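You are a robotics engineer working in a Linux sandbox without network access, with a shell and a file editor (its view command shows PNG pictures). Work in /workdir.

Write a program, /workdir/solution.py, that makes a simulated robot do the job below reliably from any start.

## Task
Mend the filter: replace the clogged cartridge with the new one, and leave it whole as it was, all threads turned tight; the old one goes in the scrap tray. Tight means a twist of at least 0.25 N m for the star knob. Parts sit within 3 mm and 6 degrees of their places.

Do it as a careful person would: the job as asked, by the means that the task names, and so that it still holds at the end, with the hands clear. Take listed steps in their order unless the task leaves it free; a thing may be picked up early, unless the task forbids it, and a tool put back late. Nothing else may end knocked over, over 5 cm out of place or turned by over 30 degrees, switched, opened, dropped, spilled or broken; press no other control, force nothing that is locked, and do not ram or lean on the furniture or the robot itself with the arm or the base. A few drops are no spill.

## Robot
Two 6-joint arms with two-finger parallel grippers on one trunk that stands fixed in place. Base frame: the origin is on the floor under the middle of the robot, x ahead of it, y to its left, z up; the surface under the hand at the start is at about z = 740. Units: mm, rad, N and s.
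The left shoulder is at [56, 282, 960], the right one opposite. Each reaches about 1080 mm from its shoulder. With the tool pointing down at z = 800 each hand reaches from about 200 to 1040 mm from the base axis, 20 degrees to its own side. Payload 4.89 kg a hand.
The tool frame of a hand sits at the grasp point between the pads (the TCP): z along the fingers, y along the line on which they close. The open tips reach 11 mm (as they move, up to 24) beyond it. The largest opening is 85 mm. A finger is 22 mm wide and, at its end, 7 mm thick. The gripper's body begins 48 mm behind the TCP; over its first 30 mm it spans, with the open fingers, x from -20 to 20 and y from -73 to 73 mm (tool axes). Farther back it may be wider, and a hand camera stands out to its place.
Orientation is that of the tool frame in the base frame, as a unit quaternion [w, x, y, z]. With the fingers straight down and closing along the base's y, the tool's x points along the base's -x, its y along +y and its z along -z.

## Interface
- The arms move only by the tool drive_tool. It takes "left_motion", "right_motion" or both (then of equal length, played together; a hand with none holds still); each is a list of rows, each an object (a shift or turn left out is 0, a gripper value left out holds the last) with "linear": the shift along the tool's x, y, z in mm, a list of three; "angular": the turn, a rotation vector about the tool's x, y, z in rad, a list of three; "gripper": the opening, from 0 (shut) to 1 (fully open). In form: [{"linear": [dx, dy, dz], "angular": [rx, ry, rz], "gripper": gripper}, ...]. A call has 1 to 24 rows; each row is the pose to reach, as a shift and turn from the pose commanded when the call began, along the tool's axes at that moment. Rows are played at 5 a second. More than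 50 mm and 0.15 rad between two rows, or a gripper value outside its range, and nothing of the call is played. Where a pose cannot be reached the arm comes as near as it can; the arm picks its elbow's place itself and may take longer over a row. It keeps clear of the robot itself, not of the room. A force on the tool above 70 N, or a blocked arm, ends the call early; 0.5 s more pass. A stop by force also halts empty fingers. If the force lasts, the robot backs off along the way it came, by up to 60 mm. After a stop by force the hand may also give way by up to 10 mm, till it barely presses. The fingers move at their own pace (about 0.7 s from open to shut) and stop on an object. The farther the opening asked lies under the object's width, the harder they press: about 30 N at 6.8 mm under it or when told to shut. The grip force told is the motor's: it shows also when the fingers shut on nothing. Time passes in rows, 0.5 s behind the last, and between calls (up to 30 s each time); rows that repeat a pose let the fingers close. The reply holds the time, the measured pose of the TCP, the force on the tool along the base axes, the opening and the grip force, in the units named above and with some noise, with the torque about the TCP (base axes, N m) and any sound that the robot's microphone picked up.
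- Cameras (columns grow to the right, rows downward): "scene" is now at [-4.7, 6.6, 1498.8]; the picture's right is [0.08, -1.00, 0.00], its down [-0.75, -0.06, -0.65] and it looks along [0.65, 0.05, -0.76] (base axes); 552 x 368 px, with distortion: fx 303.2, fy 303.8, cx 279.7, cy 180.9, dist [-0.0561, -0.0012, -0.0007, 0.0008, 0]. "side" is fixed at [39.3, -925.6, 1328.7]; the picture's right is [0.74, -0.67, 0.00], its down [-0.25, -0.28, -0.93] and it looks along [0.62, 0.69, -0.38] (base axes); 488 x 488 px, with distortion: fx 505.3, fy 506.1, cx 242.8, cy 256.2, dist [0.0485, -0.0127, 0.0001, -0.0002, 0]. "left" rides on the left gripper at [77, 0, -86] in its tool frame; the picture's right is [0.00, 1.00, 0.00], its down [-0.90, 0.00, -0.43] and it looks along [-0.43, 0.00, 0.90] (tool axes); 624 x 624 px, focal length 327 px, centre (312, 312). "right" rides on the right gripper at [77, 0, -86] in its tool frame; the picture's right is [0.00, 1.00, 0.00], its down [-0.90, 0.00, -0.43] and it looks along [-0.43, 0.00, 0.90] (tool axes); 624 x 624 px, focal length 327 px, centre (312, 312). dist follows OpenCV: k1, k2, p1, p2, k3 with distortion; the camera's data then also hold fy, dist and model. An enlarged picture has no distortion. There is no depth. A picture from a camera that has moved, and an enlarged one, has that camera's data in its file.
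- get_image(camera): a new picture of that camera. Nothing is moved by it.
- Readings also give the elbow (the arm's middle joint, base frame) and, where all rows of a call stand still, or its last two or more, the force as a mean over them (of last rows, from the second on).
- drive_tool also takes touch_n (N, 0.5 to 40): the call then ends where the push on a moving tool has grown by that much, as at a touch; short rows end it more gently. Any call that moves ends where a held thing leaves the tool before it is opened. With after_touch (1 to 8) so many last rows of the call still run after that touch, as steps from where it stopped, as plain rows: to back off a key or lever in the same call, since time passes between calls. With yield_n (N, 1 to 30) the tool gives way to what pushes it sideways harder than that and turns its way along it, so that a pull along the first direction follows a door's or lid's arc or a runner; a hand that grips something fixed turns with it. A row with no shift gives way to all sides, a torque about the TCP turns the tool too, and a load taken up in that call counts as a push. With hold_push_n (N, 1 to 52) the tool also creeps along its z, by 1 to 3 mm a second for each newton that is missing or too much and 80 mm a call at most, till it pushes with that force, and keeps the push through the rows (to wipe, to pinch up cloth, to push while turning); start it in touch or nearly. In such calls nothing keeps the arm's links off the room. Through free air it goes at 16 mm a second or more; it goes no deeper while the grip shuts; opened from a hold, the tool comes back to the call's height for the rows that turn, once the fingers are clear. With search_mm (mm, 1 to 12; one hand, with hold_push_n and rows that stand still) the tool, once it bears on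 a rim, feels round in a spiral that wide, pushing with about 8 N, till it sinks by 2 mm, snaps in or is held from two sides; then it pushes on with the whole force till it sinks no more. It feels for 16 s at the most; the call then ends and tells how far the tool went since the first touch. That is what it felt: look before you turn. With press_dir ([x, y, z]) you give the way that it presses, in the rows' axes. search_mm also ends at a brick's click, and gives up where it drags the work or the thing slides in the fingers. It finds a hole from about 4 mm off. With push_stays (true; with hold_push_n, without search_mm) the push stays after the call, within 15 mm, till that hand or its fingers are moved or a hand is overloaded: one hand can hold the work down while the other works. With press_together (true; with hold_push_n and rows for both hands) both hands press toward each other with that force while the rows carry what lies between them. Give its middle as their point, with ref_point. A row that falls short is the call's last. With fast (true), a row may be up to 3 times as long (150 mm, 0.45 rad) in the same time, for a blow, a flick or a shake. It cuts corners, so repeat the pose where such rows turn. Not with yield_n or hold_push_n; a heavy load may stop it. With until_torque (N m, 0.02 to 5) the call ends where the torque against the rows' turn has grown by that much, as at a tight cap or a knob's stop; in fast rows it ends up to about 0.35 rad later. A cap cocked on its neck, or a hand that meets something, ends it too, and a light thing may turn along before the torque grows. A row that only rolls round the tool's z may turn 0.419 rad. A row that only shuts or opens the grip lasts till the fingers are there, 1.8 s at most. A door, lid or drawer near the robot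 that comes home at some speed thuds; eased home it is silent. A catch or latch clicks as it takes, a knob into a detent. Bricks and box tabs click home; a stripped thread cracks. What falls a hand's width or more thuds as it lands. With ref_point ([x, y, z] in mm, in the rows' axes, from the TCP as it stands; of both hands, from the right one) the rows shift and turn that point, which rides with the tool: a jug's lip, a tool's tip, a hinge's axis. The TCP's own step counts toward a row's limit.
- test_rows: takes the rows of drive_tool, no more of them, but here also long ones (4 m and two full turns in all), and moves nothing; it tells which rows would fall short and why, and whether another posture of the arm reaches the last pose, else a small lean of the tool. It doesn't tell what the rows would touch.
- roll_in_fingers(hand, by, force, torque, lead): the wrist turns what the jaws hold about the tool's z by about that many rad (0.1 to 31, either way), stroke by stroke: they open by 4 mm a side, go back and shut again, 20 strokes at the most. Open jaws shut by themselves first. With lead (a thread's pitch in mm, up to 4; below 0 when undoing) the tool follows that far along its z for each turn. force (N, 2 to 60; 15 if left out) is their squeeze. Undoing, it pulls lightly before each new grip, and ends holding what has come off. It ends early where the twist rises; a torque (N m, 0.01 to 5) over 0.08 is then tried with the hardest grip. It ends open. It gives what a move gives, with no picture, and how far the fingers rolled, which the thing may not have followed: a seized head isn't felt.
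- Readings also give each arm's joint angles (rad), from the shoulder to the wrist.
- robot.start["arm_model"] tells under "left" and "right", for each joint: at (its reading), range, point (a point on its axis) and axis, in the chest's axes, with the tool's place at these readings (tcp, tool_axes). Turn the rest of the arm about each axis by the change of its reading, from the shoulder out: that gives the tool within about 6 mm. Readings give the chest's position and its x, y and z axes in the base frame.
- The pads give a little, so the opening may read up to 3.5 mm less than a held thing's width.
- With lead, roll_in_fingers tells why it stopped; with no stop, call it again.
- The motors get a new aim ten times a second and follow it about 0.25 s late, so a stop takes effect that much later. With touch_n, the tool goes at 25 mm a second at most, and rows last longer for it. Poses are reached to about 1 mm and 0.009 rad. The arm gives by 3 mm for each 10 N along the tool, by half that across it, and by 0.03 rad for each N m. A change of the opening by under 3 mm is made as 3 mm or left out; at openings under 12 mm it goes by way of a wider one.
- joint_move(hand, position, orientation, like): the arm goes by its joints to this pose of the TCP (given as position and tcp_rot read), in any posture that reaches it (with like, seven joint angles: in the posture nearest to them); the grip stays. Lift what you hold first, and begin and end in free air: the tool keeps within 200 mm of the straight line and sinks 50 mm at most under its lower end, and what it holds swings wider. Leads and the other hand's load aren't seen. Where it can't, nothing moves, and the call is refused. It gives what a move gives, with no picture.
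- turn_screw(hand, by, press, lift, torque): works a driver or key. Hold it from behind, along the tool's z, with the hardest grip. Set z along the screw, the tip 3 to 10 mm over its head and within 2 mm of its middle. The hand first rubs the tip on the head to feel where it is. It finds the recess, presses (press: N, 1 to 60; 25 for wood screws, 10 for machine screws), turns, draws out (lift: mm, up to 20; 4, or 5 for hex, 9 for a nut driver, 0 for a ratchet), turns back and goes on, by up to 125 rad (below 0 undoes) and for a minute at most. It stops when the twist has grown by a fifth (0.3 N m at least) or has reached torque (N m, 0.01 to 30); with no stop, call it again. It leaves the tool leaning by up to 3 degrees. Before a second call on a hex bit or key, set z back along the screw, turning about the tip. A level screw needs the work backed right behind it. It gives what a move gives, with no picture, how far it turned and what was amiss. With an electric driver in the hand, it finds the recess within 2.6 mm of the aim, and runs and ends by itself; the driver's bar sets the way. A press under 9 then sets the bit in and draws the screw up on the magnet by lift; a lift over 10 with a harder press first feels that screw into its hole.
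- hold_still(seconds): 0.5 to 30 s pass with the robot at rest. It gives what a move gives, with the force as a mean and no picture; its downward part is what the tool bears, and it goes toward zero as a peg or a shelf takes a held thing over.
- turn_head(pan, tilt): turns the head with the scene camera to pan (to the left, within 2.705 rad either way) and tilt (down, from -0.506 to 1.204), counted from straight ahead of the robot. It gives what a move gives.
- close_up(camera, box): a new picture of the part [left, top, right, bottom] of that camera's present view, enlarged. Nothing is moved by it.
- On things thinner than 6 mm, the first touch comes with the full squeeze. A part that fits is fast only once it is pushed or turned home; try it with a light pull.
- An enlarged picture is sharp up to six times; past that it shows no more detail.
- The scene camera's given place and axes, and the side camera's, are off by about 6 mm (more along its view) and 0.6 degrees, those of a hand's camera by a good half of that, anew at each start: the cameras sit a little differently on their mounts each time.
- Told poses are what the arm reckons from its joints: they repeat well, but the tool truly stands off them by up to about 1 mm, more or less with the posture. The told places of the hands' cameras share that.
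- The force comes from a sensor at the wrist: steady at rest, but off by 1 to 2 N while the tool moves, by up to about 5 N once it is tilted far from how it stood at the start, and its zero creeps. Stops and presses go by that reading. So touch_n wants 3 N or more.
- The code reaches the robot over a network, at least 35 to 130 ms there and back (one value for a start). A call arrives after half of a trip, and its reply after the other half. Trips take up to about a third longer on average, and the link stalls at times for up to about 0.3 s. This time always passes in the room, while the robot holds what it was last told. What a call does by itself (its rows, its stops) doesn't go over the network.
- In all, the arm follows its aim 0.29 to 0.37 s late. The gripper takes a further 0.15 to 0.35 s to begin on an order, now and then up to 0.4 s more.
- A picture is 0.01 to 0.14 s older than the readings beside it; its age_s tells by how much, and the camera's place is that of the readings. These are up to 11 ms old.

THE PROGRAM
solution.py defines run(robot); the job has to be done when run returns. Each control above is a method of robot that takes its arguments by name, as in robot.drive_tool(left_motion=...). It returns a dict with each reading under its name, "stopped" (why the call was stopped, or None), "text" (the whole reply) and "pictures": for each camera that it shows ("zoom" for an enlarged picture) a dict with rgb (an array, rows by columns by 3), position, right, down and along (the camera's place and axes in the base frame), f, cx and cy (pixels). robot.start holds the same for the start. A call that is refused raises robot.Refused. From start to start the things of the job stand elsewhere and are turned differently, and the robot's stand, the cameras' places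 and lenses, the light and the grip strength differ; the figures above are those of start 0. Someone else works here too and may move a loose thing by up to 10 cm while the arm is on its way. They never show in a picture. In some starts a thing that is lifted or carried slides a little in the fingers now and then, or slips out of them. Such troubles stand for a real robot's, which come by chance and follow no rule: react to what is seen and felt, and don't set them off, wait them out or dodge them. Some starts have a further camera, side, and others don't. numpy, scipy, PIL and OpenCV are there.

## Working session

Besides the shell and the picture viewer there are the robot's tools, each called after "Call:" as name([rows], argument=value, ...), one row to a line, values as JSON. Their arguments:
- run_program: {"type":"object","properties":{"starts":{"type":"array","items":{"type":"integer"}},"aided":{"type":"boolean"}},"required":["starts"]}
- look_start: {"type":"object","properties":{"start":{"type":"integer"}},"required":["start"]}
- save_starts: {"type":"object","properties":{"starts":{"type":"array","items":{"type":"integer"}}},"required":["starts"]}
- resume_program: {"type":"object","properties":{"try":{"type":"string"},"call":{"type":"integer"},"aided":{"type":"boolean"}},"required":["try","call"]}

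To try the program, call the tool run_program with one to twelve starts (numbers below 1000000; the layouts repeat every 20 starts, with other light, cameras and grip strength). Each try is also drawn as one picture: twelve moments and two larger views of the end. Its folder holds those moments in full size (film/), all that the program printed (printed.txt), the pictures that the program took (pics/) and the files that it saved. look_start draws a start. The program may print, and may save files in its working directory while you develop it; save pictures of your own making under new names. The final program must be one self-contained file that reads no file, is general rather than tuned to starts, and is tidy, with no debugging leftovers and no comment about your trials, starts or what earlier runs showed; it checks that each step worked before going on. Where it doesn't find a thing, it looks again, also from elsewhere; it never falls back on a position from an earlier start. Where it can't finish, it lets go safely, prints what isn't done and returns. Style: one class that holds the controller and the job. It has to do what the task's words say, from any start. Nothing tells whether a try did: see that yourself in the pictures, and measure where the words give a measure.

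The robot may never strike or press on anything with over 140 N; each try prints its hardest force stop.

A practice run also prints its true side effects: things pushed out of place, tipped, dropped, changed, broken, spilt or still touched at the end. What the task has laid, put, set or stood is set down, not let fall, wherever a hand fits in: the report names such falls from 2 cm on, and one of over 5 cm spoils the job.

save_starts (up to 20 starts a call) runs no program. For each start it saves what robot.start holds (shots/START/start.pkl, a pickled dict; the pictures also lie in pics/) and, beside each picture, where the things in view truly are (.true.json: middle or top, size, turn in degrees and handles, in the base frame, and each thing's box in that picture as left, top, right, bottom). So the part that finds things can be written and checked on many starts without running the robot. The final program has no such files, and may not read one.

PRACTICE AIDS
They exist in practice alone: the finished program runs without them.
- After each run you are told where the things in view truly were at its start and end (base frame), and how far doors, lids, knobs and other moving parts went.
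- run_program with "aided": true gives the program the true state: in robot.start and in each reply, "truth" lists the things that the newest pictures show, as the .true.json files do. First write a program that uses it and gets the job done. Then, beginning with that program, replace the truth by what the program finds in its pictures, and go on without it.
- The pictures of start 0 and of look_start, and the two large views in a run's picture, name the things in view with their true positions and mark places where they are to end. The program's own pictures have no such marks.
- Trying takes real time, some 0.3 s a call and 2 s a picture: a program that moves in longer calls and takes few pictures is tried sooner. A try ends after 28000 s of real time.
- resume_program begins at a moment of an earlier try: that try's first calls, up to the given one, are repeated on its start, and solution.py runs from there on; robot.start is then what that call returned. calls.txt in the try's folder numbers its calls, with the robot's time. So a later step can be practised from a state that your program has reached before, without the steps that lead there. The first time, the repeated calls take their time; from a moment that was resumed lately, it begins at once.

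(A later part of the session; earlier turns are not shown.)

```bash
        own, inverse = np.array(discs(part)), np.linalg.inv
        lift = self.table + ROD_TIP + 20 - part.pose[2, 3] if self.on_rod(part) else 45.0
        if not self.arm(hand, stance + RAISE * lift).reaches:
            return None
        later = np.array([0, 0, 0, stance[3], tilt])
        for _ in range(1 + (tilt != stance[4])):
            rings = carry(tool_pose(later) @ inverse(tool_pose(stance)) @ part.pose, part.shape.rings)
            under = rings[..., 2].min() + 1.8 - hand_points(later, part.width)[:, 2].min()
            stance[:3] += max(under, 0) * orient(*stance[3:]) @ orient(*later[3:]).T @ UP
            stance[2] += max(0, self.rise(stance, part.width, 3.0, 1.8, prisms, hand),
                             self.rise(stance, opening, 3.0, 1.8, np.vstack([prisms, own]), hand))
        levels = np.arange(*part.band, 0.5) + 0.25
        x, _, z = carry(inverse(tool_pose(stance)) @ part.pose, np.outer(levels, UP)).T
        tip = finger_reach(part.width)
        contact = 0.5 * np.sum((abs(x) < 11) & (z < tip) & (z > tip - 38))
        return stance if contact >= min(0.5 * (part.band[1] - part.band[0]), 18) else None

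    def placing(self, hand, part, grasp, where, tilt, yaw):
        """The stance that rests a part, held like this and at this tilt, at its goal; None if there is none."""
        prisms = self.obstacles(0.0, part)
        if where == 'rod':
            spots, lift = [self.seat(part)], ROD_TIP + 20 - part.seat
        elif where == 'tray':
            spots, lift = [self.tray.pose[:3, 3] + UP * 4], 50.0
        else:
            spots, lift = self.free_spots(part, prisms), 45.0
        roomy = self.obstacles(8.0, part)
        for room, spot in product((roomy, prisms), spots):
            bearing = self.arm(hand, np.append(spot, (0, 0))).bearing
            wish = bearing + 1.8 if where == 'rod' and part is self.knob else (yaw + bearing) / 2
            for option in sorted(bearing + np.linspace(-2.4, 2.4, 13), key=lambda option: abs(option - wish)):
                hang = frame(axes=orient(option, tilt)) @ grasp
                low = np.append(carry(hang, part.shape.middle)[:2], carry(hang, part.shape.rings)[..., 2].min())
                stance = np.append(spot - low, (option, tilt))
                if self.clears(hand, stance, min(part.width + 16, 85), room, lift):
                    return stance
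        return None

    def free_spots(self, part, prisms):
        """Places on the mat with room all round, those close in front of the filter first."""
        cells, centre = CELLS[::4, ::4].reshape(-1, 2), self.base()[:2, 3]
        space = np.minimum(gaps(cells, np.vstack([prisms, *self.spoiled_spots])).min(1), self.margin[::4, ::4].ravel() - 40)
        merit = (1000 - np.linalg.norm(cells - centre, axis=1) - 0.6 * np.maximum(cells[:, 0] - centre[0] + 120, 0)
                 - 4 * np.maximum(part.shape.radius + 85 - space, 0)) * (space > part.shape.radius + 25)
        return [np.append(cells[index], self.table) for index in peaks(merit, cells, 6, 70.0)]

    # Seeing

    def view(self, camera, picture):
        axes = Rotation.from_matrix(np.column_stack([picture[key] for key in ('right', 'down', 'along')])).as_matrix()
        told, rgb = frame(picture['position'], axes), np.asarray(picture['rgb'])
        return Record(camera=camera, told=told, pose=told @ self.mount[camera], focal=picture['f'],
                      centre=np.array([picture['cx'], picture['cy']]), log=np.log(rgb.astype(np.float32) + 15),
                      tone=tones(rgb) - self.tint[camera], blurred={})

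    def picture(self, camera, box=None):
        box = [0, 0, *self.first[camera]['rgb'].shape[1::-1]] if box is None else box
        return self.view(camera, self.call('close_up', camera=camera, box=[int(edge) for edge in box])['pictures']['zoom'])

    def close_up(self, point, radius):
        """The working hand's picture of a ball about a point."""
        first = self.first[self.hand]
        x, y, z = carry(np.linalg.inv(self.tool() @ self.lens[self.hand] @ self.mount[self.hand]), point)
        size, scale = min(first['rgb'].shape[:2]), first['f'] / max(z, 40.0)
        half = int(np.clip(1.15 * radius * scale, size / 12, size / 2))
        u, v = np.clip([first['cx'] + x * scale, first['cy'] + y * scale], half, size - half).astype(int)
        return self.picture(self.hand, [u - half, v - half, u + half, v + half])

    def look(self, part):
        """Checks from where the hand is that a thing is about where it should be, and measures it anew."""
        view = self.close_up(middle(part), part.shape.size + 10)
        pose = best_fit(part, [part.pose], [view], (3, 3, 1.5 if self.on_rod(part) else 0.5, 0.01, 0.01, 0.3))
        if pose is not None:
            part.pose = self.settled(part, pose)
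        return pose is not None

    def settled(self, part, pose):
        """Squares up a measured pose that is all but upright, and rests it on the bench if it is all but there."""
        if part.two_way and pose[2, 2] < 0:
            pose = pose @ frame(UP * part.shape.height, turn([np.pi, 0, 0]))
        if lean(pose) < 0.1:
            pose = frame(carry(pose, part.shape.middle) - part.shape.middle, turn(UP * heading(pose)))
        over = carry(pose, part.shape.rings)[..., 2].min() - self.table
        return frame(-UP * over) @ pose if over < 2 else pose

    def visit(self, point, offset, options, count):
        """Stands the hand so that a point lies at an offset in the tool frame, for up to so many (yaw, tilt)."""
        bearing = self.arm(self.hand, np.append(point, (0, 0))).bearing
        for yaw, tilt in options:
            stance = np.append(point - orient(bearing + yaw, tilt) @ offset, (bearing + yaw, tilt))
            needed = max(0.0, self.rise(stance, 85, 20.0, 20.0))
            if count and needed < 70 and self.arm(self.hand, stance + RAISE * needed).reaches:
                self.travel(stance + RAISE * needed)
                count -= 1
                yield

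    def overview(self, spot):
        """A wide picture from high over a spot, which also adds to the map of the bench."""
        self.open_to(85)
        options = [(0, 0.0), (0, 0.2), (0, 0.4), (0, 0.6), (0, 0.8), (0, -0.4)]
        for _ in self.visit(np.append(spot[:2], self.table), (20, 0, 360), options, 1):
            self.overviews.append(self.picture(self.hand))
            self.chart()
            return [self.overviews[-1]]
        return []

    def chart(self):
        """Maps the bare mat. Behind the bench's front edge, all that is neither mat nor known counts as tall."""
        points, mat = np.insert(CELLS, 2, self.table, -1), np.zeros(CELLS.shape[:2], bool)
        for view in self.overviews:
            view.pose = view.told @ self.mount[view.camera]
            mat |= sample(cv2.medianBlur(coloured(view, ['mat']), 5), project(view, points)) > 0.9
        mat |= gaps(CELLS, self.obstacles()).min(-1) < 6
        square = np.ones((9, 9), np.uint8)
        other = cv2.morphologyEx(np.uint8(~mat), cv2.MORPH_OPEN, square)
        tall = other & np.maximum.accumulate(1 - other, 0)
        self.room = CELL * cv2.distanceTransform(1 - tall, cv2.DIST_L2, 5)
        self.margin = CELL * cv2.distanceTransform(1 - other, cv2.DIST_L2, 5)

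    def blobs(self, part, view, height):
        """Spots on the bench where a picture shows a patch of a thing's colour and size that nothing known explains."""
        mask, mat = coloured(view, part.colours), coloured(view, ['mat'])
        known = [carry(other.pose, other.shape.rings) for other in [*self.parts, self.tray] if other.pose is not None]
        if self.bases:
            known.append(carry(self.base(), solid(BASE).rings))
        if view.camera != 'scene':
            known += [carry(self.tool(), block) for block in hand_blocks(85)[:7]]
        for points in known:
            blot(mask, project(view, points), 3)
        middles = np.insert(CELLS, 2, self.table + height + part.shape.middle[2], -1)
        spots = middles[sample(cv2.blur(mask, (7, 7)), project(view, middles)) > 0.3][:30000]
        if not len(spots):
            return []
        shell = skin(part.shape, 0.4 * min(part.shape.radius, 30) + 2)
        scores = (cover(view, mask, skin(part.shape, -2.0), spots) - cover(view, mask, shell, spots)) \
            * np.minimum(cover(view, mat, shell, spots) / 0.3, 1)
        return [spots[index] for index in peaks(scores - 0.1, spots, 3, 80.0)]

    def leads(self, part, height=0.0):
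        """Yields spots that are worth a close look for a thing, from ever more places."""
        if part.last_seen is not None:
            for view in self.overview(part.last_seen):
                yield from self.blobs(part, view, height)
            yield part.last_seen
        for hand in SIDES:
            self.use(hand)
        self.park()
        self.call('turn_head', pan=0.0, tilt=0.8)
        yield from self.blobs(part, self.picture('scene'), height)
        yield from (pose[:3, 3] for pose in [*list(self.bases.values())[:1], self.tray.pose] if pose is not None)
        for y, x in product((-450, -150, 150, 450), (500, 800)):
            self.use('left' if y > 0 else 'right')
            for view in self.overview((x, y)):
                yield from self.blobs(part, view, height)

    def find(self, part):
        """Searches for a thing whose place isn't known."""
        self.lose(part)
        tried = []
        for spot in self.leads(part):
            if all(apart(spot, other) > 30 for other in tried):
                tried.append(spot)
                part.pose = self.inspect(part, spot)
                if part.pose is not None:
                    return self.chart()
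        raise RuntimeError(f'the {part.name} cannot be found')

    def inspect(self, part, spot):
        """Looks at a spot from three sides for a thing that may lie any way up, on the bench or on something."""
        if apart(spot, self.shoulder[self.hand]) > 860:
            self.use(min(SIDES, key=lambda hand: apart(spot, self.shoulder[hand])))
        self.open_to(85)
        point = np.append(spot[:2], self.table + 50)
        options = [(0, 0.5), (1.3, 0.4), (-1.3, 0.4), (0.7, 0.55), (-0.7, 0.55), (0, 0.0), (0.4, 0.8), (-0.4, 0.8)]
        views = [self.close_up(point, 140) for _ in self.visit(point, (40, 0, 200), options, 3)]
        if len(views) < 2:
            return None
        guesses = self.guesses(part, views, spot)
        spread = (8, 8, 0.5, 0.01, 0.01, 0.3) if part is self.tray else (6, 6, 6, 0.3, 0.3, 0.3)
        pose = best_fit(part, guesses, views, spread, max(4.0, 0.15 * part.shape.size))
        if pose is None or any(np.linalg.norm(carry(pose, part.shape.middle) - middle(other)) < 9 for other in self.parts
                               if other.pose is not None and other is not self.bowl and part is not self.bowl):
            return None
        return self.settled(part, pose)

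    def guesses(self, part, views, spot):
        """Rough poses near a spot at which a thing would cover its colour in all the pictures."""
        shape, masks = part.shape, [coloured(view, part.colours) for view in views]
        step, core = max(3.0, shape.size / 10), min(shape.radius, 0.8 * shape.size)
        across, heights = np.arange(-100, 100, step), np.arange(4, ROD_TIP + 20, step)
        turns = [turn(UP * yaw) for yaw in np.arange(0, np.pi, 0.25)]
        if part is self.tray:
            heights = [shape.middle[2]]
        else:
            slopes = (0.5, 1.0, np.pi / 2) if part.two_way else (0.5, 1.0, np.pi / 2, 2.1, 2.6)
            turns = [np.eye(3), turn([np.pi, 0, 0])] + [turn(UP * yaw) @ turn([0, slope, 0])
                                                        for slope in slopes for yaw in ANGLES[::12]]
        grid = np.stack(np.meshgrid(spot[0] + across, spot[1] + across, self.table + np.array(heights), indexing='ij'), -1)
        contrast = np.zeros(grid.shape[:-1])
        for view, mask in zip(views, masks):
            blur = 0.5 * core * view.focal / np.linalg.norm(view.pose[:3, 3] - grid.mean((0, 1, 2)))
            patch = cv2.GaussianBlur(mask, (0, 0), blur) - 0.7 * cv2.GaussianBlur(mask, (0, 0), 3 * blur)
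            contrast += sample(patch, project(view, grid))
        best = np.argsort(-contrast.ravel())[:20000]
        middles, prisms = grid.reshape(-1, 3)[best], self.obstacles()
        inside = (gaps(middles, prisms) < 0) & (middles[:, 2:] < prisms[:, 6]) & (prisms[:, 6] != self.table + ROD_TIP)
        middles = middles[~inside.any(1)][:600]
        inner, shell = skin(shape, -2.0), skin(shape, 4.0)
        scores = np.array([sum(cover(view, mask, inner @ axes.T, middles) - cover(view, mask, shell @ axes.T, middles)
                               for view, mask in zip(views, masks)) for axes in turns])
        poses = [frame(middles[index] - axes @ shape.middle, axes) for axes, index in zip(turns, scores.argmax(1))]
        poses = [poses[index] for index in {0, *np.argsort(-scores.max(1))[:7]}]
        if part is not self.tray and apart(spot, self.seat(part)) < 100:
            poses.append(frame(self.seat(part)))
        return poses

    def measure_filter(self, spot):
        """Fits the whole filter, and with it the place of this hand's camera, in views from several sides."""
        near = [blob for view in self.overview(spot) for blob in self.blobs_of_bowl(view) if apart(blob, spot) < 70]
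        if not near:
            return
        shape, view = whole_filter(0.0), self.overviews[-1]
        guesses = [frame((*near[0][:2], self.table), turn(UP * yaw)) for yaw in np.arange(-1.5, 1.5, 0.3)]
        pose, edges, _ = max((fit(shape, guess, [view], (8, 8, 2, 0.002, 0.002, 0.3), 10.0) for guess in guesses),
                             key=lambda result: result[1])
        kept = dict(self.bases)
        self.stand_filter(pose)
        top = pose[:3, 3] + UP * shape.height
        close = [(0, 0.0), (1.5, 0.0), (-1.5, 0.0), (0.9, 0.3), (-0.9, 0.3), (0, 0.3), (0.5, 0.6), (-0.5, 0.6)]
        views = [self.close_up(carry(pose, shape.middle), 105) for offset, options, count in (
            ((0, 0, 45), close, 3), ((-35, 0, 60), [(0.5, 0.6), (-0.5, 0.6), (0, 0.6), (0, 0.8)], 2))
            for _ in self.visit(top, offset, options, count)]
        spread, loose = (6, 6, 0.7, 0.002, 0.002, 0.2), (4, 4, 4, 0.007, 0.007, 0.007)
        pose[2, 3] = TABLE
        results = [(*fit(whole_filter(spin), pose, views, spread, 9.0, camera_spread=loose), spin) for spin in (0.0, 0.35, -0.35)]
        pose, edges, mount, spin = max(results, key=lambda result: result[1])
        if len(views) < 3 or edges < 0.4:
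            self.bases = kept
            for part in [] if kept else self.parts:
                part.pose = None
            return
        self.mount[self.hand] = self.mount[self.hand] @ mount
        self.stand_filter(pose)

    def blobs_of_bowl(self, view):
        if self.bases:
            return [middle(self.bowl)]
        return self.blobs(self.bowl, view, self.bowl.seat)

    def stand_filter(self, pose):
        self.bases[self.hand] = frame(pose[:3, 3], turn(UP * heading(pose)))
        self.table = pose[2, 3]
        for part in [*self.stack, self.old]:
            part.pose = frame(self.seat(part))
        self.chart()

    # Moving

    def call(self, control, **arguments):
        try:
            reply = getattr(self.robot, control)(**arguments)
        except self.robot.Refused as refusal:
            raise RuntimeError(f'{control} was refused: {refusal}') from refusal
        self.readings.update(reply)
        return reply

    def reading(self, name, hand=None):
        return self.readings[f'{hand or self.hand}_{name}']

    def tool(self, hand=None):
        w, *vector = self.reading('tcp_rot', hand)
        return frame(self.reading('position', hand), Rotation.from_quat([*vector, w]).as_matrix())

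    def stance(self):
        """The stance last commanded; the joints tell which way round the wrist is wound."""
        aim, joints = self.aim[self.hand], self.reading('joint angles')
        wound = SIDES[self.hand] * (joints[6] - joints[0])
        return np.append(aim[:3, 3], (wound + wrap(heading(aim) - wound), np.arctan2(-aim[2, 0], -aim[2, 2])))

    def use(self, hand):
        """Makes this the working hand, with the other one out of its way."""
        self.hand = 'left' if hand == 'right' else 'right'
        self.park()
        self.hand = hand
        if hand in self.bases:
            self.table = self.bases[hand][2, 3]

    def park(self):
        side = SIDES[self.hand]
        rest = np.array([420, side * 620, 1150, side * 0.4, 0.0])
        if np.linalg.norm(rest[:3] - self.stance()[:3]) > 20:
            self.travel(rest)

    def open_to(self, width):
        width = min(width, 85.0)
        if abs(self.reading('gripper_width') - width) > 2:
            self.call('drive_tool', **{f'{self.hand}_motion': [{'gripper': width / 85}]})

    def drive(self, rows, **options):
        motion = [{'linear': row[:3].tolist(), 'angular': row[3:].tolist()} for row in rows]
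        return self.call('drive_tool', **{f'{self.hand}_motion': motion}, **options)['stopped']

    def check_hold(self, stop=None):
        part = self.held
        if part and (self.reading('gripper_width') < part.width - 5.5 or 'left the tool' in (stop or '')):
            part.pose, self.held = self.tool() @ self.grasp, None
            self.lose(part)
            self.open_to(part.width + 16)
            self.call('hold_still', seconds=2)
            self.clear()
            raise RuntimeError(f'the {part.name} slipped out of the jaws')

    def follow(self, stances, **options):
        """Drives the working hand through stances; returns why it stopped early, or None."""
        for first in range(0, len(stances), 22):
            poses = [tool_pose(np.asarray(stance, float)) for stance in stances[first:first + 22]]
            stop = self.drive([difference(self.aim[self.hand], pose) for pose in poses], **options)
            error = difference(poses[-1], self.tool())
            short = np.linalg.norm(error[:3]) > 6 or np.linalg.norm(error[3:]) > 0.06
            trust = 1.0 if stop or short or 'hold_push_n' in options else 0.0 if options else 0.3
            self.aim[self.hand] = poses[-1] @ frame(trust * error[:3], turn(trust * error[3:]))
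            self.check_hold(stop)
            if stop or short:
                return stop or 'the arm fell short'
        return None

    def shift(self, by, step=25.0, **options):
        start, count = self.stance(), int(np.linalg.norm(by) / step) + 1
        return self.follow(np.linspace(start, start + np.append(by, (0, 0)), count + 1)[1:], **options)

    def move(self, by, step=25.0):
        stop = self.shift(by, step)
        if stop:
            raise RuntimeError(stop)

    def clear(self):
        """Lifts the hand straight up from whatever stands around it."""
        needed = self.rise(self.stance(), self.reading('gripper_width'), 20.0, 25.0)
        if needed > 1:
            self.move(UP * needed)

    def travel(self, goal):
        """Goes to a stance on the shortest way that passes over everything in between."""
        start, opening = self.stance(), self.reading('gripper_width')
        count = int(max(apart(start, goal) / 25, np.linalg.norm((goal - start)[3:]) / 0.1)) + 1
        path = np.linspace(start, goal, count + 1)
        heights = np.array([stance[2] + max(0.0, self.rise(stance, opening, 20.0, 14.0)) for stance in path])
        for _ in range(count ** 2):
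            heights[1:-1] = np.maximum(heights[1:-1], (heights[:-2] + heights[2:]) / 2)
        path[:, 2] = heights
        corners = [start] * 1 + list(path) + [goal]
        stances = [stance for a, b in zip(corners, corners[1:]) if np.linalg.norm(b - a) > 1e-3
                   for stance in np.linspace(a, b, int(np.linalg.norm((b - a)[:3]) / 36) + 2)[1:]]
        stop = self.follow(stances)
        if stop:
            raise RuntimeError(stop)


def run(robot):
    FilterMender(robot).mend()
E
cat > debug.py <<'E'


# ---- development wrapper ----
import sys, time, traceback
np.set_printoptions(precision=2, suppress=True, linewidth=220)
LOG = open('log.txt', 'w')
def log(*a): print(*a, file=LOG, flush=True)
_fit, _best = fit, best_fit
FITS = []
def fit(*a, **k):
    r = _fit(*a, **k); FITS.append(r); return r
def best_fit(part, poses, views, *a, **k):
    del FITS[:]; t = time.process_time(); r = _best(part, poses, views, *a, **k)
    b = max(FITS, key=lambda f: f[1]) if r is None else [f for f in FITS if f[0] is r][0]
    fill = np.mean([cover(v, coloured(v, part.colours), skin(part.shape, -2.0) @ b[0][:3, :3].T, carry(b[0], [part.shape.middle])) for v in views])
    c = carry(b[0], part.shape.middle); T = ME.truth.get(part.name)
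    log('    fit', part.name, len(views), 'OK' if r is not None else 'NONE', 'edges %.2f fill %.2f' % (b[1], fill), c, 'lean %.3f' % lean(b[0]),
        *(['err', c - T['centre'], 'tilt', T['tilt']] if T else []), 'n', ME.n, 'cpu %.1f' % (time.process_time() - t))
    return r
class Dev(FilterMender):
    truth = {}; n = 0
    def __init__(s, robot):
        global ME; ME = s
        s.truth = {t['name']: t for t in robot.start.get('truth') or []}
        super().__init__(robot)
    def call(s, control, **k):
        rep = super().call(control, **k); s.n += 1
        for t in rep.get('truth') or []: s.truth[t['name']] = t
        extra = rep['text'].split('head pan')[1][24:].replace('\n', ';')[:200] if 'head pan' in rep['text'] else ''
        if rep.get('stopped') or control == 'roll_in_fingers' or 'sound' in extra or 'short' in extra or 'reach' in extra or 'search_mm' in k:
            log('    call', s.n, control, {a: b for a, b in k.items() if 'motion' not in a and a != 'press_dir'}, 't', rep.get('t'), np.array(s.reading('position')), 'F', s.reading('contact_force'), 'w', s.reading('gripper_width'), extra)
        return rep
    def stand_filter(s, pose):
        super().stand_filter(pose); T = s.truth.get('filter bowl')
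        log('  filter', s.hand, pose[:3, 3], 'yaw %.3f' % heading(pose), 'err', pose[:2, 3] - T['centre'][:2] if T else '', 'edges', [round(f[1], 2) for f in FITS[-3:]], 'mount', difference(np.eye(4), s.mount[s.hand]) * [1, 1, 1, 1e3, 1e3, 1e3], 'n', s.n)
def _wrap(name, show=False):
    def f(s, *a, **k):
        d = [getattr(x, 'name', x) for x in a]
        if not show: log(' ' * (name != 'bring') + name, *d, 't', s.readings['t'], 'n', s.n, s.hand)
        t = time.process_time()
        try: r = getattr(FilterMender, name)(s, *a, **k)
        except RuntimeError as e:
            if not getattr(e, 'told', 0): log('  FAIL', name, e, 'n', s.n); e.told = 1
            raise
        if show: log('  ' + name, *d, '->', r, 'cpu %.1f' % (time.process_time() - t))
        return r
    setattr(Dev, name, f)
for _n in ('bring', 'find', 'inspect', 'recover', 'set_down', 'put_on_rod', 'feel_for_hole'): _wrap(_n)
for _n in ('plan',): _wrap(_n, True)
def run(robot):
    m = Dev(robot)
    try: experiment(m)
    except Exception as e:
        log(traceback.format_exc()); print('EXC', repr(e)[:200])
    log('END t', m.readings['t'], 'calls', m.n, 'cpu %.0f' % time.process_time())
    cv2.imwrite('map.png', np.uint8(np.clip(m.room * 3 + 60 * (m.room > 0), 0, 255))[::-1, ::-1])
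def experiment(m): m.mend()
E
cat > build.sh <<'E'
#!/bin/bash
cd /workdir/dev
if [ "$1" = final ]; then cp main.py ../solution.py; else cat main.py debug.py $1 > ../solution.py; fi
python3 -m py_compile ../solution.py && rm -rf ../__pycache__
E
chmod +x build.sh
cat > x_survey.py <<'E'
def experiment(m):
    m.survey()
    for part,where in ((m.knob,'bench'),(m.new,'bench')): m.plan(part,where)
E
./build.sh x_survey.py; python3 - <<'E'
import sys; sys.path.insert(0,'/workdir/dev')
from main import *
print(orient(0,0.5), [len(b) for b in hand_blocks(85)])
E
```

```text
[[-0.87758256  0.          0.47942554]
 [ 0.          1.          0.        ]
 [-0.47942554  0.         -0.87758256]] [24, 24, 48, 48, 100, 100, 400, 180, 72, 120, 1287]
```

Call:
run_program(starts=[1,2,3,5,7,9,10,12,13,16,18,19], aided=true)

```text
start 1: the program ran to its end; ended at 120 s after 53 calls; force stops 0; side effects: none; picture: runs/016_start1/film.png
truly, at the start (base frame, mm): new cartridge middle [704.0, -72.0, 769.0], turned 140.0 degrees; filter bowl middle [790.0, 50.0, 837.0], turned -90.0 degrees; sealing collar middle [790.0, 50.0, 894.0], turned -90.0 degrees; star knob middle [790.0, 50.0, 911.0], turned -90.0 degrees; scrap top [820.0, 330.0, 744.0], turned -90.0 degrees
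truly, at the end (base frame, mm): new cartridge middle [704.0, -72.0, 769.0], turned 140.0 degrees; filter bowl middle [790.0, 50.0, 837.0], turned -90.0 degrees; sealing collar middle [790.0, 50.0, 894.0], turned -90.0 degrees; star knob middle [790.0, 50.0, 911.0], turned -90.0 degrees; scrap top [820.0, 330.0, 744.0], turned -90.0 degrees; leaflet middle [1018.0, -201.0, 873.0], turned -84.0 degrees

start 2: the program ran to its end; ended at 238 s after 106 calls; force stops 0; side effects: none; picture: runs/016_start2/film.png
truly, at the start (base frame, mm): new cartridge middle [925.0, -77.0, 769.0], turned -92.0 degrees; filter bowl middle [790.0, -100.0, 837.0], turned -90.0 degrees; sealing collar middle [790.0, -100.0, 894.0], turned -90.0 degrees; star knob middle [790.0, -100.0, 911.0], turned -90.0 degrees; scrap top [820.0, 180.0, 744.0], turned -90.0 degrees
truly, at the end (base frame, mm): new cartridge middle [925.0, -77.0, 769.0], turned -92.0 degrees; filter bowl middle [790.0, -100.0, 837.0], turned -90.0 degrees; sealing collar middle [790.0, -100.0, 894.0], turned -90.0 degrees; star knob middle [790.0, -100.0, 911.0], turned -90.0 degrees; scrap top [820.0, 180.0, 744.0], turned -90.0 degrees; scrap tray middle [820.0, 180.0, 755.0], turned -90.0 degrees; leaflet middle [931.0, -461.0, 873.0], turned -82.0 degrees

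start 3: the program ran to its end; ended at 184 s after 80 calls; force stops 0; side effects: none; picture: runs/016_start3/film.png
truly, at the start (base frame, mm): new cartridge middle [551.0, 43.0, 769.0], turned 83.0 degrees; filter bowl middle [740.0, 50.0, 837.0], turned -90.0 degrees; sealing collar middle [740.0, 50.0, 894.0], turned -90.0 degrees; star knob middle [740.0, 50.0, 911.0], turned -90.0 degrees; scrap top [770.0, 330.0, 744.0], turned -90.0 degrees; scrap tray middle [770.0, 330.0, 755.0], turned -90.0 degrees
truly, at the end (base frame, mm): new cartridge middle [551.0, 43.0, 769.0], turned 83.0 degrees; filter bowl middle [740.0, 50.0, 837.0], turned -90.0 degrees; sealing collar middle [740.0, 50.0, 894.0], turned -90.0 degrees; star knob middle [740.0, 50.0, 911.0], turned -90.0 degrees; scrap top [770.0, 330.0, 744.0], turned -90.0 degrees; scrap tray middle [770.0, 330.0, 755.0], turned -90.0 degrees

start 5: the program ran to its end; ended at 300 s after 136 calls; force stops 0; side effects: none; picture: runs/016_start5/film.png
truly, at the start (base frame, mm): new cartridge middle [805.0, -36.0, 769.0], turned -149.0 degrees; filter bowl middle [790.0, -150.0, 837.0], turned -90.0 degrees; sealing collar middle [790.0, -150.0, 894.0], turned -90.0 degrees; star knob middle [790.0, -150.0, 911.0], turned -90.0 degrees; scrap top [820.0, 130.0, 744.0], turned -90.0 degrees
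truly, at the end (base frame, mm): new cartridge middle [805.0, -36.0, 769.0], turned -149.0 degrees; filter bowl middle [790.0, -150.0, 837.0], turned -90.0 degrees; sealing collar middle [790.0, -150.0, 894.0], turned -90.0 degrees; star knob middle [790.0, -150.0, 911.0], turned -90.0 degrees; scrap top [820.0, 130.0, 744.0], turned -90.0 degrees; scrap tray middle [820.0, 130.0, 755.0], turned -90.0 degrees; leaflet middle [1014.0, -350.0, 873.0], turned -85.0 degrees

start 7: the program ran to its end; ended at 113 s after 52 calls; force stops 0; side effects: none; picture: runs/016_start7/film.png
truly, at the start (base frame, mm): new cartridge middle [549.0, -330.0, 769.0], turned -154.0 degrees; filter bowl middle [640.0, -100.0, 837.0], turned -90.0 degrees; sealing collar middle [640.0, -100.0, 894.0], turned -90.0 degrees; star knob middle [640.0, -100.0, 911.0], turned -90.0 degrees; scrap top [670.0, 180.0, 744.0], turned -90.0 degrees; leaflet middle [827.0, -415.0, 873.0], turned -107.0 degrees
truly, at the end (base frame, mm): new cartridge middle [549.0, -330.0, 769.0], turned -154.0 degrees; filter bowl middle [640.0, -100.0, 837.0], turned -90.0 degrees; sealing collar middle [640.0, -100.0, 894.0], turned -90.0 degrees; star knob middle [640.0, -100.0, 911.0], turned -90.0 degrees; scrap top [670.0, 180.0, 744.0], turned -90.0 degrees; leaflet middle [827.0, -415.0, 873.0], turned -107.0 degrees

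start 9: the program ran to its end; ended at 208 s after 84 calls; force stops 0; side effects: none; picture: runs/016_start9/film.png
truly, at the start (base frame, mm): new cartridge middle [651.0, -167.0, 769.0], turned 59.0 degrees; filter bowl middle [640.0, -50.0, 837.0], turned -90.0 degrees; sealing collar middle [640.0, -50.0, 894.0], turned -90.0 degrees; star knob middle [640.0, -50.0, 911.0], turned -90.0 degrees; scrap top [670.0, 230.0, 744.0], turned -90.0 degrees; leaflet middle [872.0, -338.0, 873.0], turned -93.0 degrees; scrap tray middle [670.0, 230.0, 755.0], turned -90.0 degrees
truly, at the end (base frame, mm): new cartridge middle [651.0, -167.0, 769.0], turned 59.0 degrees; filter bowl middle [640.0, -50.0, 837.0], turned -90.0 degrees; sealing collar middle [640.0, -50.0, 894.0], turned -90.0 degrees; star knob middle [640.0, -50.0, 911.0], turned -90.0 degrees; scrap top [670.0, 230.0, 744.0], turned -90.0 degrees
  return _methods._mean(a, axis=axis, dtype=dtype,
  ret = ret.dtype.type(ret / rcount)
EXC RuntimeError('the arm fell short')

start 10: the program ran to its end; ended at 620 s after 265 calls; force stops 0; side effects: none; picture: runs/016_start10/film.png
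truly, at the start (base frame, mm): new cartridge middle [547.0, -54.0, 769.0], turned -105.0 degrees; filter bowl middle [640.0, 50.0, 837.0], turned -90.0 degrees; sealing collar middle [640.0, 50.0, 894.0], turned -90.0 degrees; star knob middle [640.0, 50.0, 911.0], turned -90.0 degrees; scrap top [670.0, 330.0, 744.0], turned -90.0 degrees; leaflet middle [816.0, -251.0, 873.0], turned -75.0 degrees; scrap tray middle [670.0, 330.0, 755.0], turned -90.0 degrees
truly, at the end (base frame, mm): new cartridge middle [547.0, -54.0, 769.0], turned -105.0 degrees; filter bowl middle [640.0, 50.0, 837.0], turned -90.0 degrees; sealing collar middle [640.0, 50.0, 894.0], turned -90.0 degrees; star knob middle [640.0, 50.0, 911.0], turned -90.0 degrees; scrap top [670.0, 330.0, 744.0], turned -90.0 degrees; leaflet middle [816.0, -251.0, 873.0], turned -75.0 degrees; scrap tray middle [670.0, 330.0, 755.0], turned -90.0 degrees
  return _methods._mean(a, axis=axis, dtype=dtype,
  ret = ret.dtype.type(ret / rcount)

start 12: the program ran to its end; ended at 481 s after 207 calls; force stops 0; side effects: none; picture: runs/016_start12/film.png
truly, at the start (base frame, mm): new cartridge middle [467.0, -34.0, 769.0], turned -175.0 degrees; filter bowl middle [640.0, 50.0, 837.0], turned -90.0 degrees; sealing collar middle [640.0, 50.0, 894.0], turned -90.0 degrees; star knob middle [640.0, 50.0, 911.0], turned -90.0 degrees; scrap top [670.0, 330.0, 744.0], turned -90.0 degrees; leaflet middle [753.0, -273.0, 873.0], turned -86.0 degrees; scrap tray middle [670.0, 330.0, 755.0], turned -90.0 degrees
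truly, at the end (base frame, mm): new cartridge middle [467.0, -34.0, 769.0], turned -175.0 degrees; filter bowl middle [640.0, 50.0, 837.0], turned -90.0 degrees; sealing collar middle [640.0, 50.0, 894.0], turned -90.0 degrees; star knob middle [640.0, 50.0, 911.0], turned -90.0 degrees; scrap top [670.0, 330.0, 744.0], turned -90.0 degrees; leaflet middle [753.0, -273.0, 873.0], turned -86.0 degrees; scrap tray middle [670.0, 330.0, 755.0], turned -90.0 degrees
  return _methods._mean(a, axis=axis, dtype=dtype,
  ret = ret.dtype.type(ret / rcount)

start 13: the program ran to its end; ended at 126 s after 54 calls; force stops 0; side effects: none; picture: runs/016_start13/film.png
truly, at the start (base frame, mm): new cartridge middle [792.0, -130.0, 769.0], turned 94.0 degrees; filter bowl middle [740.0, 0.0, 837.0], turned -90.0 degrees; sealing collar middle [740.0, 0.0, 894.0], turned -90.0 degrees; star knob middle [740.0, 0.0, 911.0], turned -90.0 degrees; scrap top [770.0, 280.0, 744.0], turned -90.0 degrees; scrap tray middle [770.0, 280.0, 755.0], turned -90.0 degrees
truly, at the end (base frame, mm): new cartridge middle [792.0, -130.0, 769.0], turned 94.0 degrees; filter bowl middle [740.0, 0.0, 837.0], turned -90.0 degrees; sealing collar middle [740.0, 0.0, 894.0], turned -90.0 degrees; star knob middle [740.0, 0.0, 911.0], turned -90.0 degrees; scrap top [770.0, 280.0, 744.0], turned -90.0 degrees; leaflet middle [934.0, -242.0, 873.0], turned -91.0 degrees

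start 16: the program ran to its end; ended at 128 s after 54 calls; force stops 0; side effects: none; picture: runs/016_start16/film.png
truly, at the start (base frame, mm): new cartridge middle [680.0, -250.0, 769.0], turned 93.0 degrees; filter bowl middle [740.0, -50.0, 837.0], turned -90.0 degrees; sealing collar middle [740.0, -50.0, 894.0], turned -90.0 degrees; star knob middle [740.0, -50.0, 911.0], turned -90.0 degrees; scrap top [770.0, 230.0, 744.0], turned -90.0 degrees; scrap tray middle [770.0, 230.0, 755.0], turned -90.0 degrees
truly, at the end (base frame, mm): new cartridge middle [680.0, -250.0, 769.0], turned 93.0 degrees; filter bowl middle [740.0, -50.0, 837.0], turned -90.0 degrees; sealing collar middle [740.0, -50.0, 894.0], turned -90.0 degrees; star knob middle [740.0, -50.0, 911.0], turned -90.0 degrees; scrap top [770.0, 230.0, 744.0], turned -90.0 degrees; leaflet middle [988.0, -226.0, 873.0], turned -88.0 degrees

start 18: the program ran to its end; ended at 115 s after 52 calls; force stops 0; side effects: none; picture: runs/016_start18/film.png
truly, at the start (base frame, mm): new cartridge middle [675.0, -187.0, 769.0], turned 149.0 degrees; filter bowl middle [690.0, -100.0, 837.0], turned -90.0 degrees; sealing collar middle [690.0, -100.0, 894.0], turned -90.0 degrees; star knob middle [690.0, -100.0, 911.0], turned -90.0 degrees; scrap top [720.0, 180.0, 744.0], turned -90.0 degrees
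truly, at the end (base frame, mm): new cartridge middle [675.0, -187.0, 769.0], turned 149.0 degrees; filter bowl middle [690.0, -100.0, 837.0], turned -90.0 degrees; sealing collar middle [690.0, -100.0, 894.0], turned -90.0 degrees; star knob middle [690.0, -100.0, 911.0], turned -90.0 degrees; scrap top [720.0, 180.0, 744.0], turned -90.0 degrees; leaflet middle [921.0, -407.0, 873.0], turned -98.0 degrees; scrap tray middle [720.0, 180.0, 755.0], turned -90.0 degrees

start 19: the program ran to its end; ended at 123 s after 55 calls; force stops 0; side effects: none; picture: runs/016_start19/film.png
truly, at the start (base frame, mm): new cartridge middle [646.0, -39.0, 769.0], turned 141.0 degrees; filter bowl middle [740.0, 50.0, 837.0], turned -90.0 degrees; sealing collar middle [740.0, 50.0, 894.0], turned -90.0 degrees; star knob middle [740.0, 50.0, 911.0], turned -90.0 degrees; scrap top [770.0, 330.0, 744.0], turned -90.0 degrees
truly, at the end (base frame, mm): new cartridge middle [646.0, -39.0, 769.0], turned 141.0 degrees; filter bowl middle [740.0, 50.0, 837.0], turned -90.0 degrees; sealing collar middle [740.0, 50.0, 894.0], turned -90.0 degrees; star knob middle [740.0, 50.0, 911.0], turned -90.0 degrees; scrap top [770.0, 330.0, 744.0], turned -90.0 degrees; scrap tray middle [770.0, 330.0, 755.0], turned -90.0 degrees
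```

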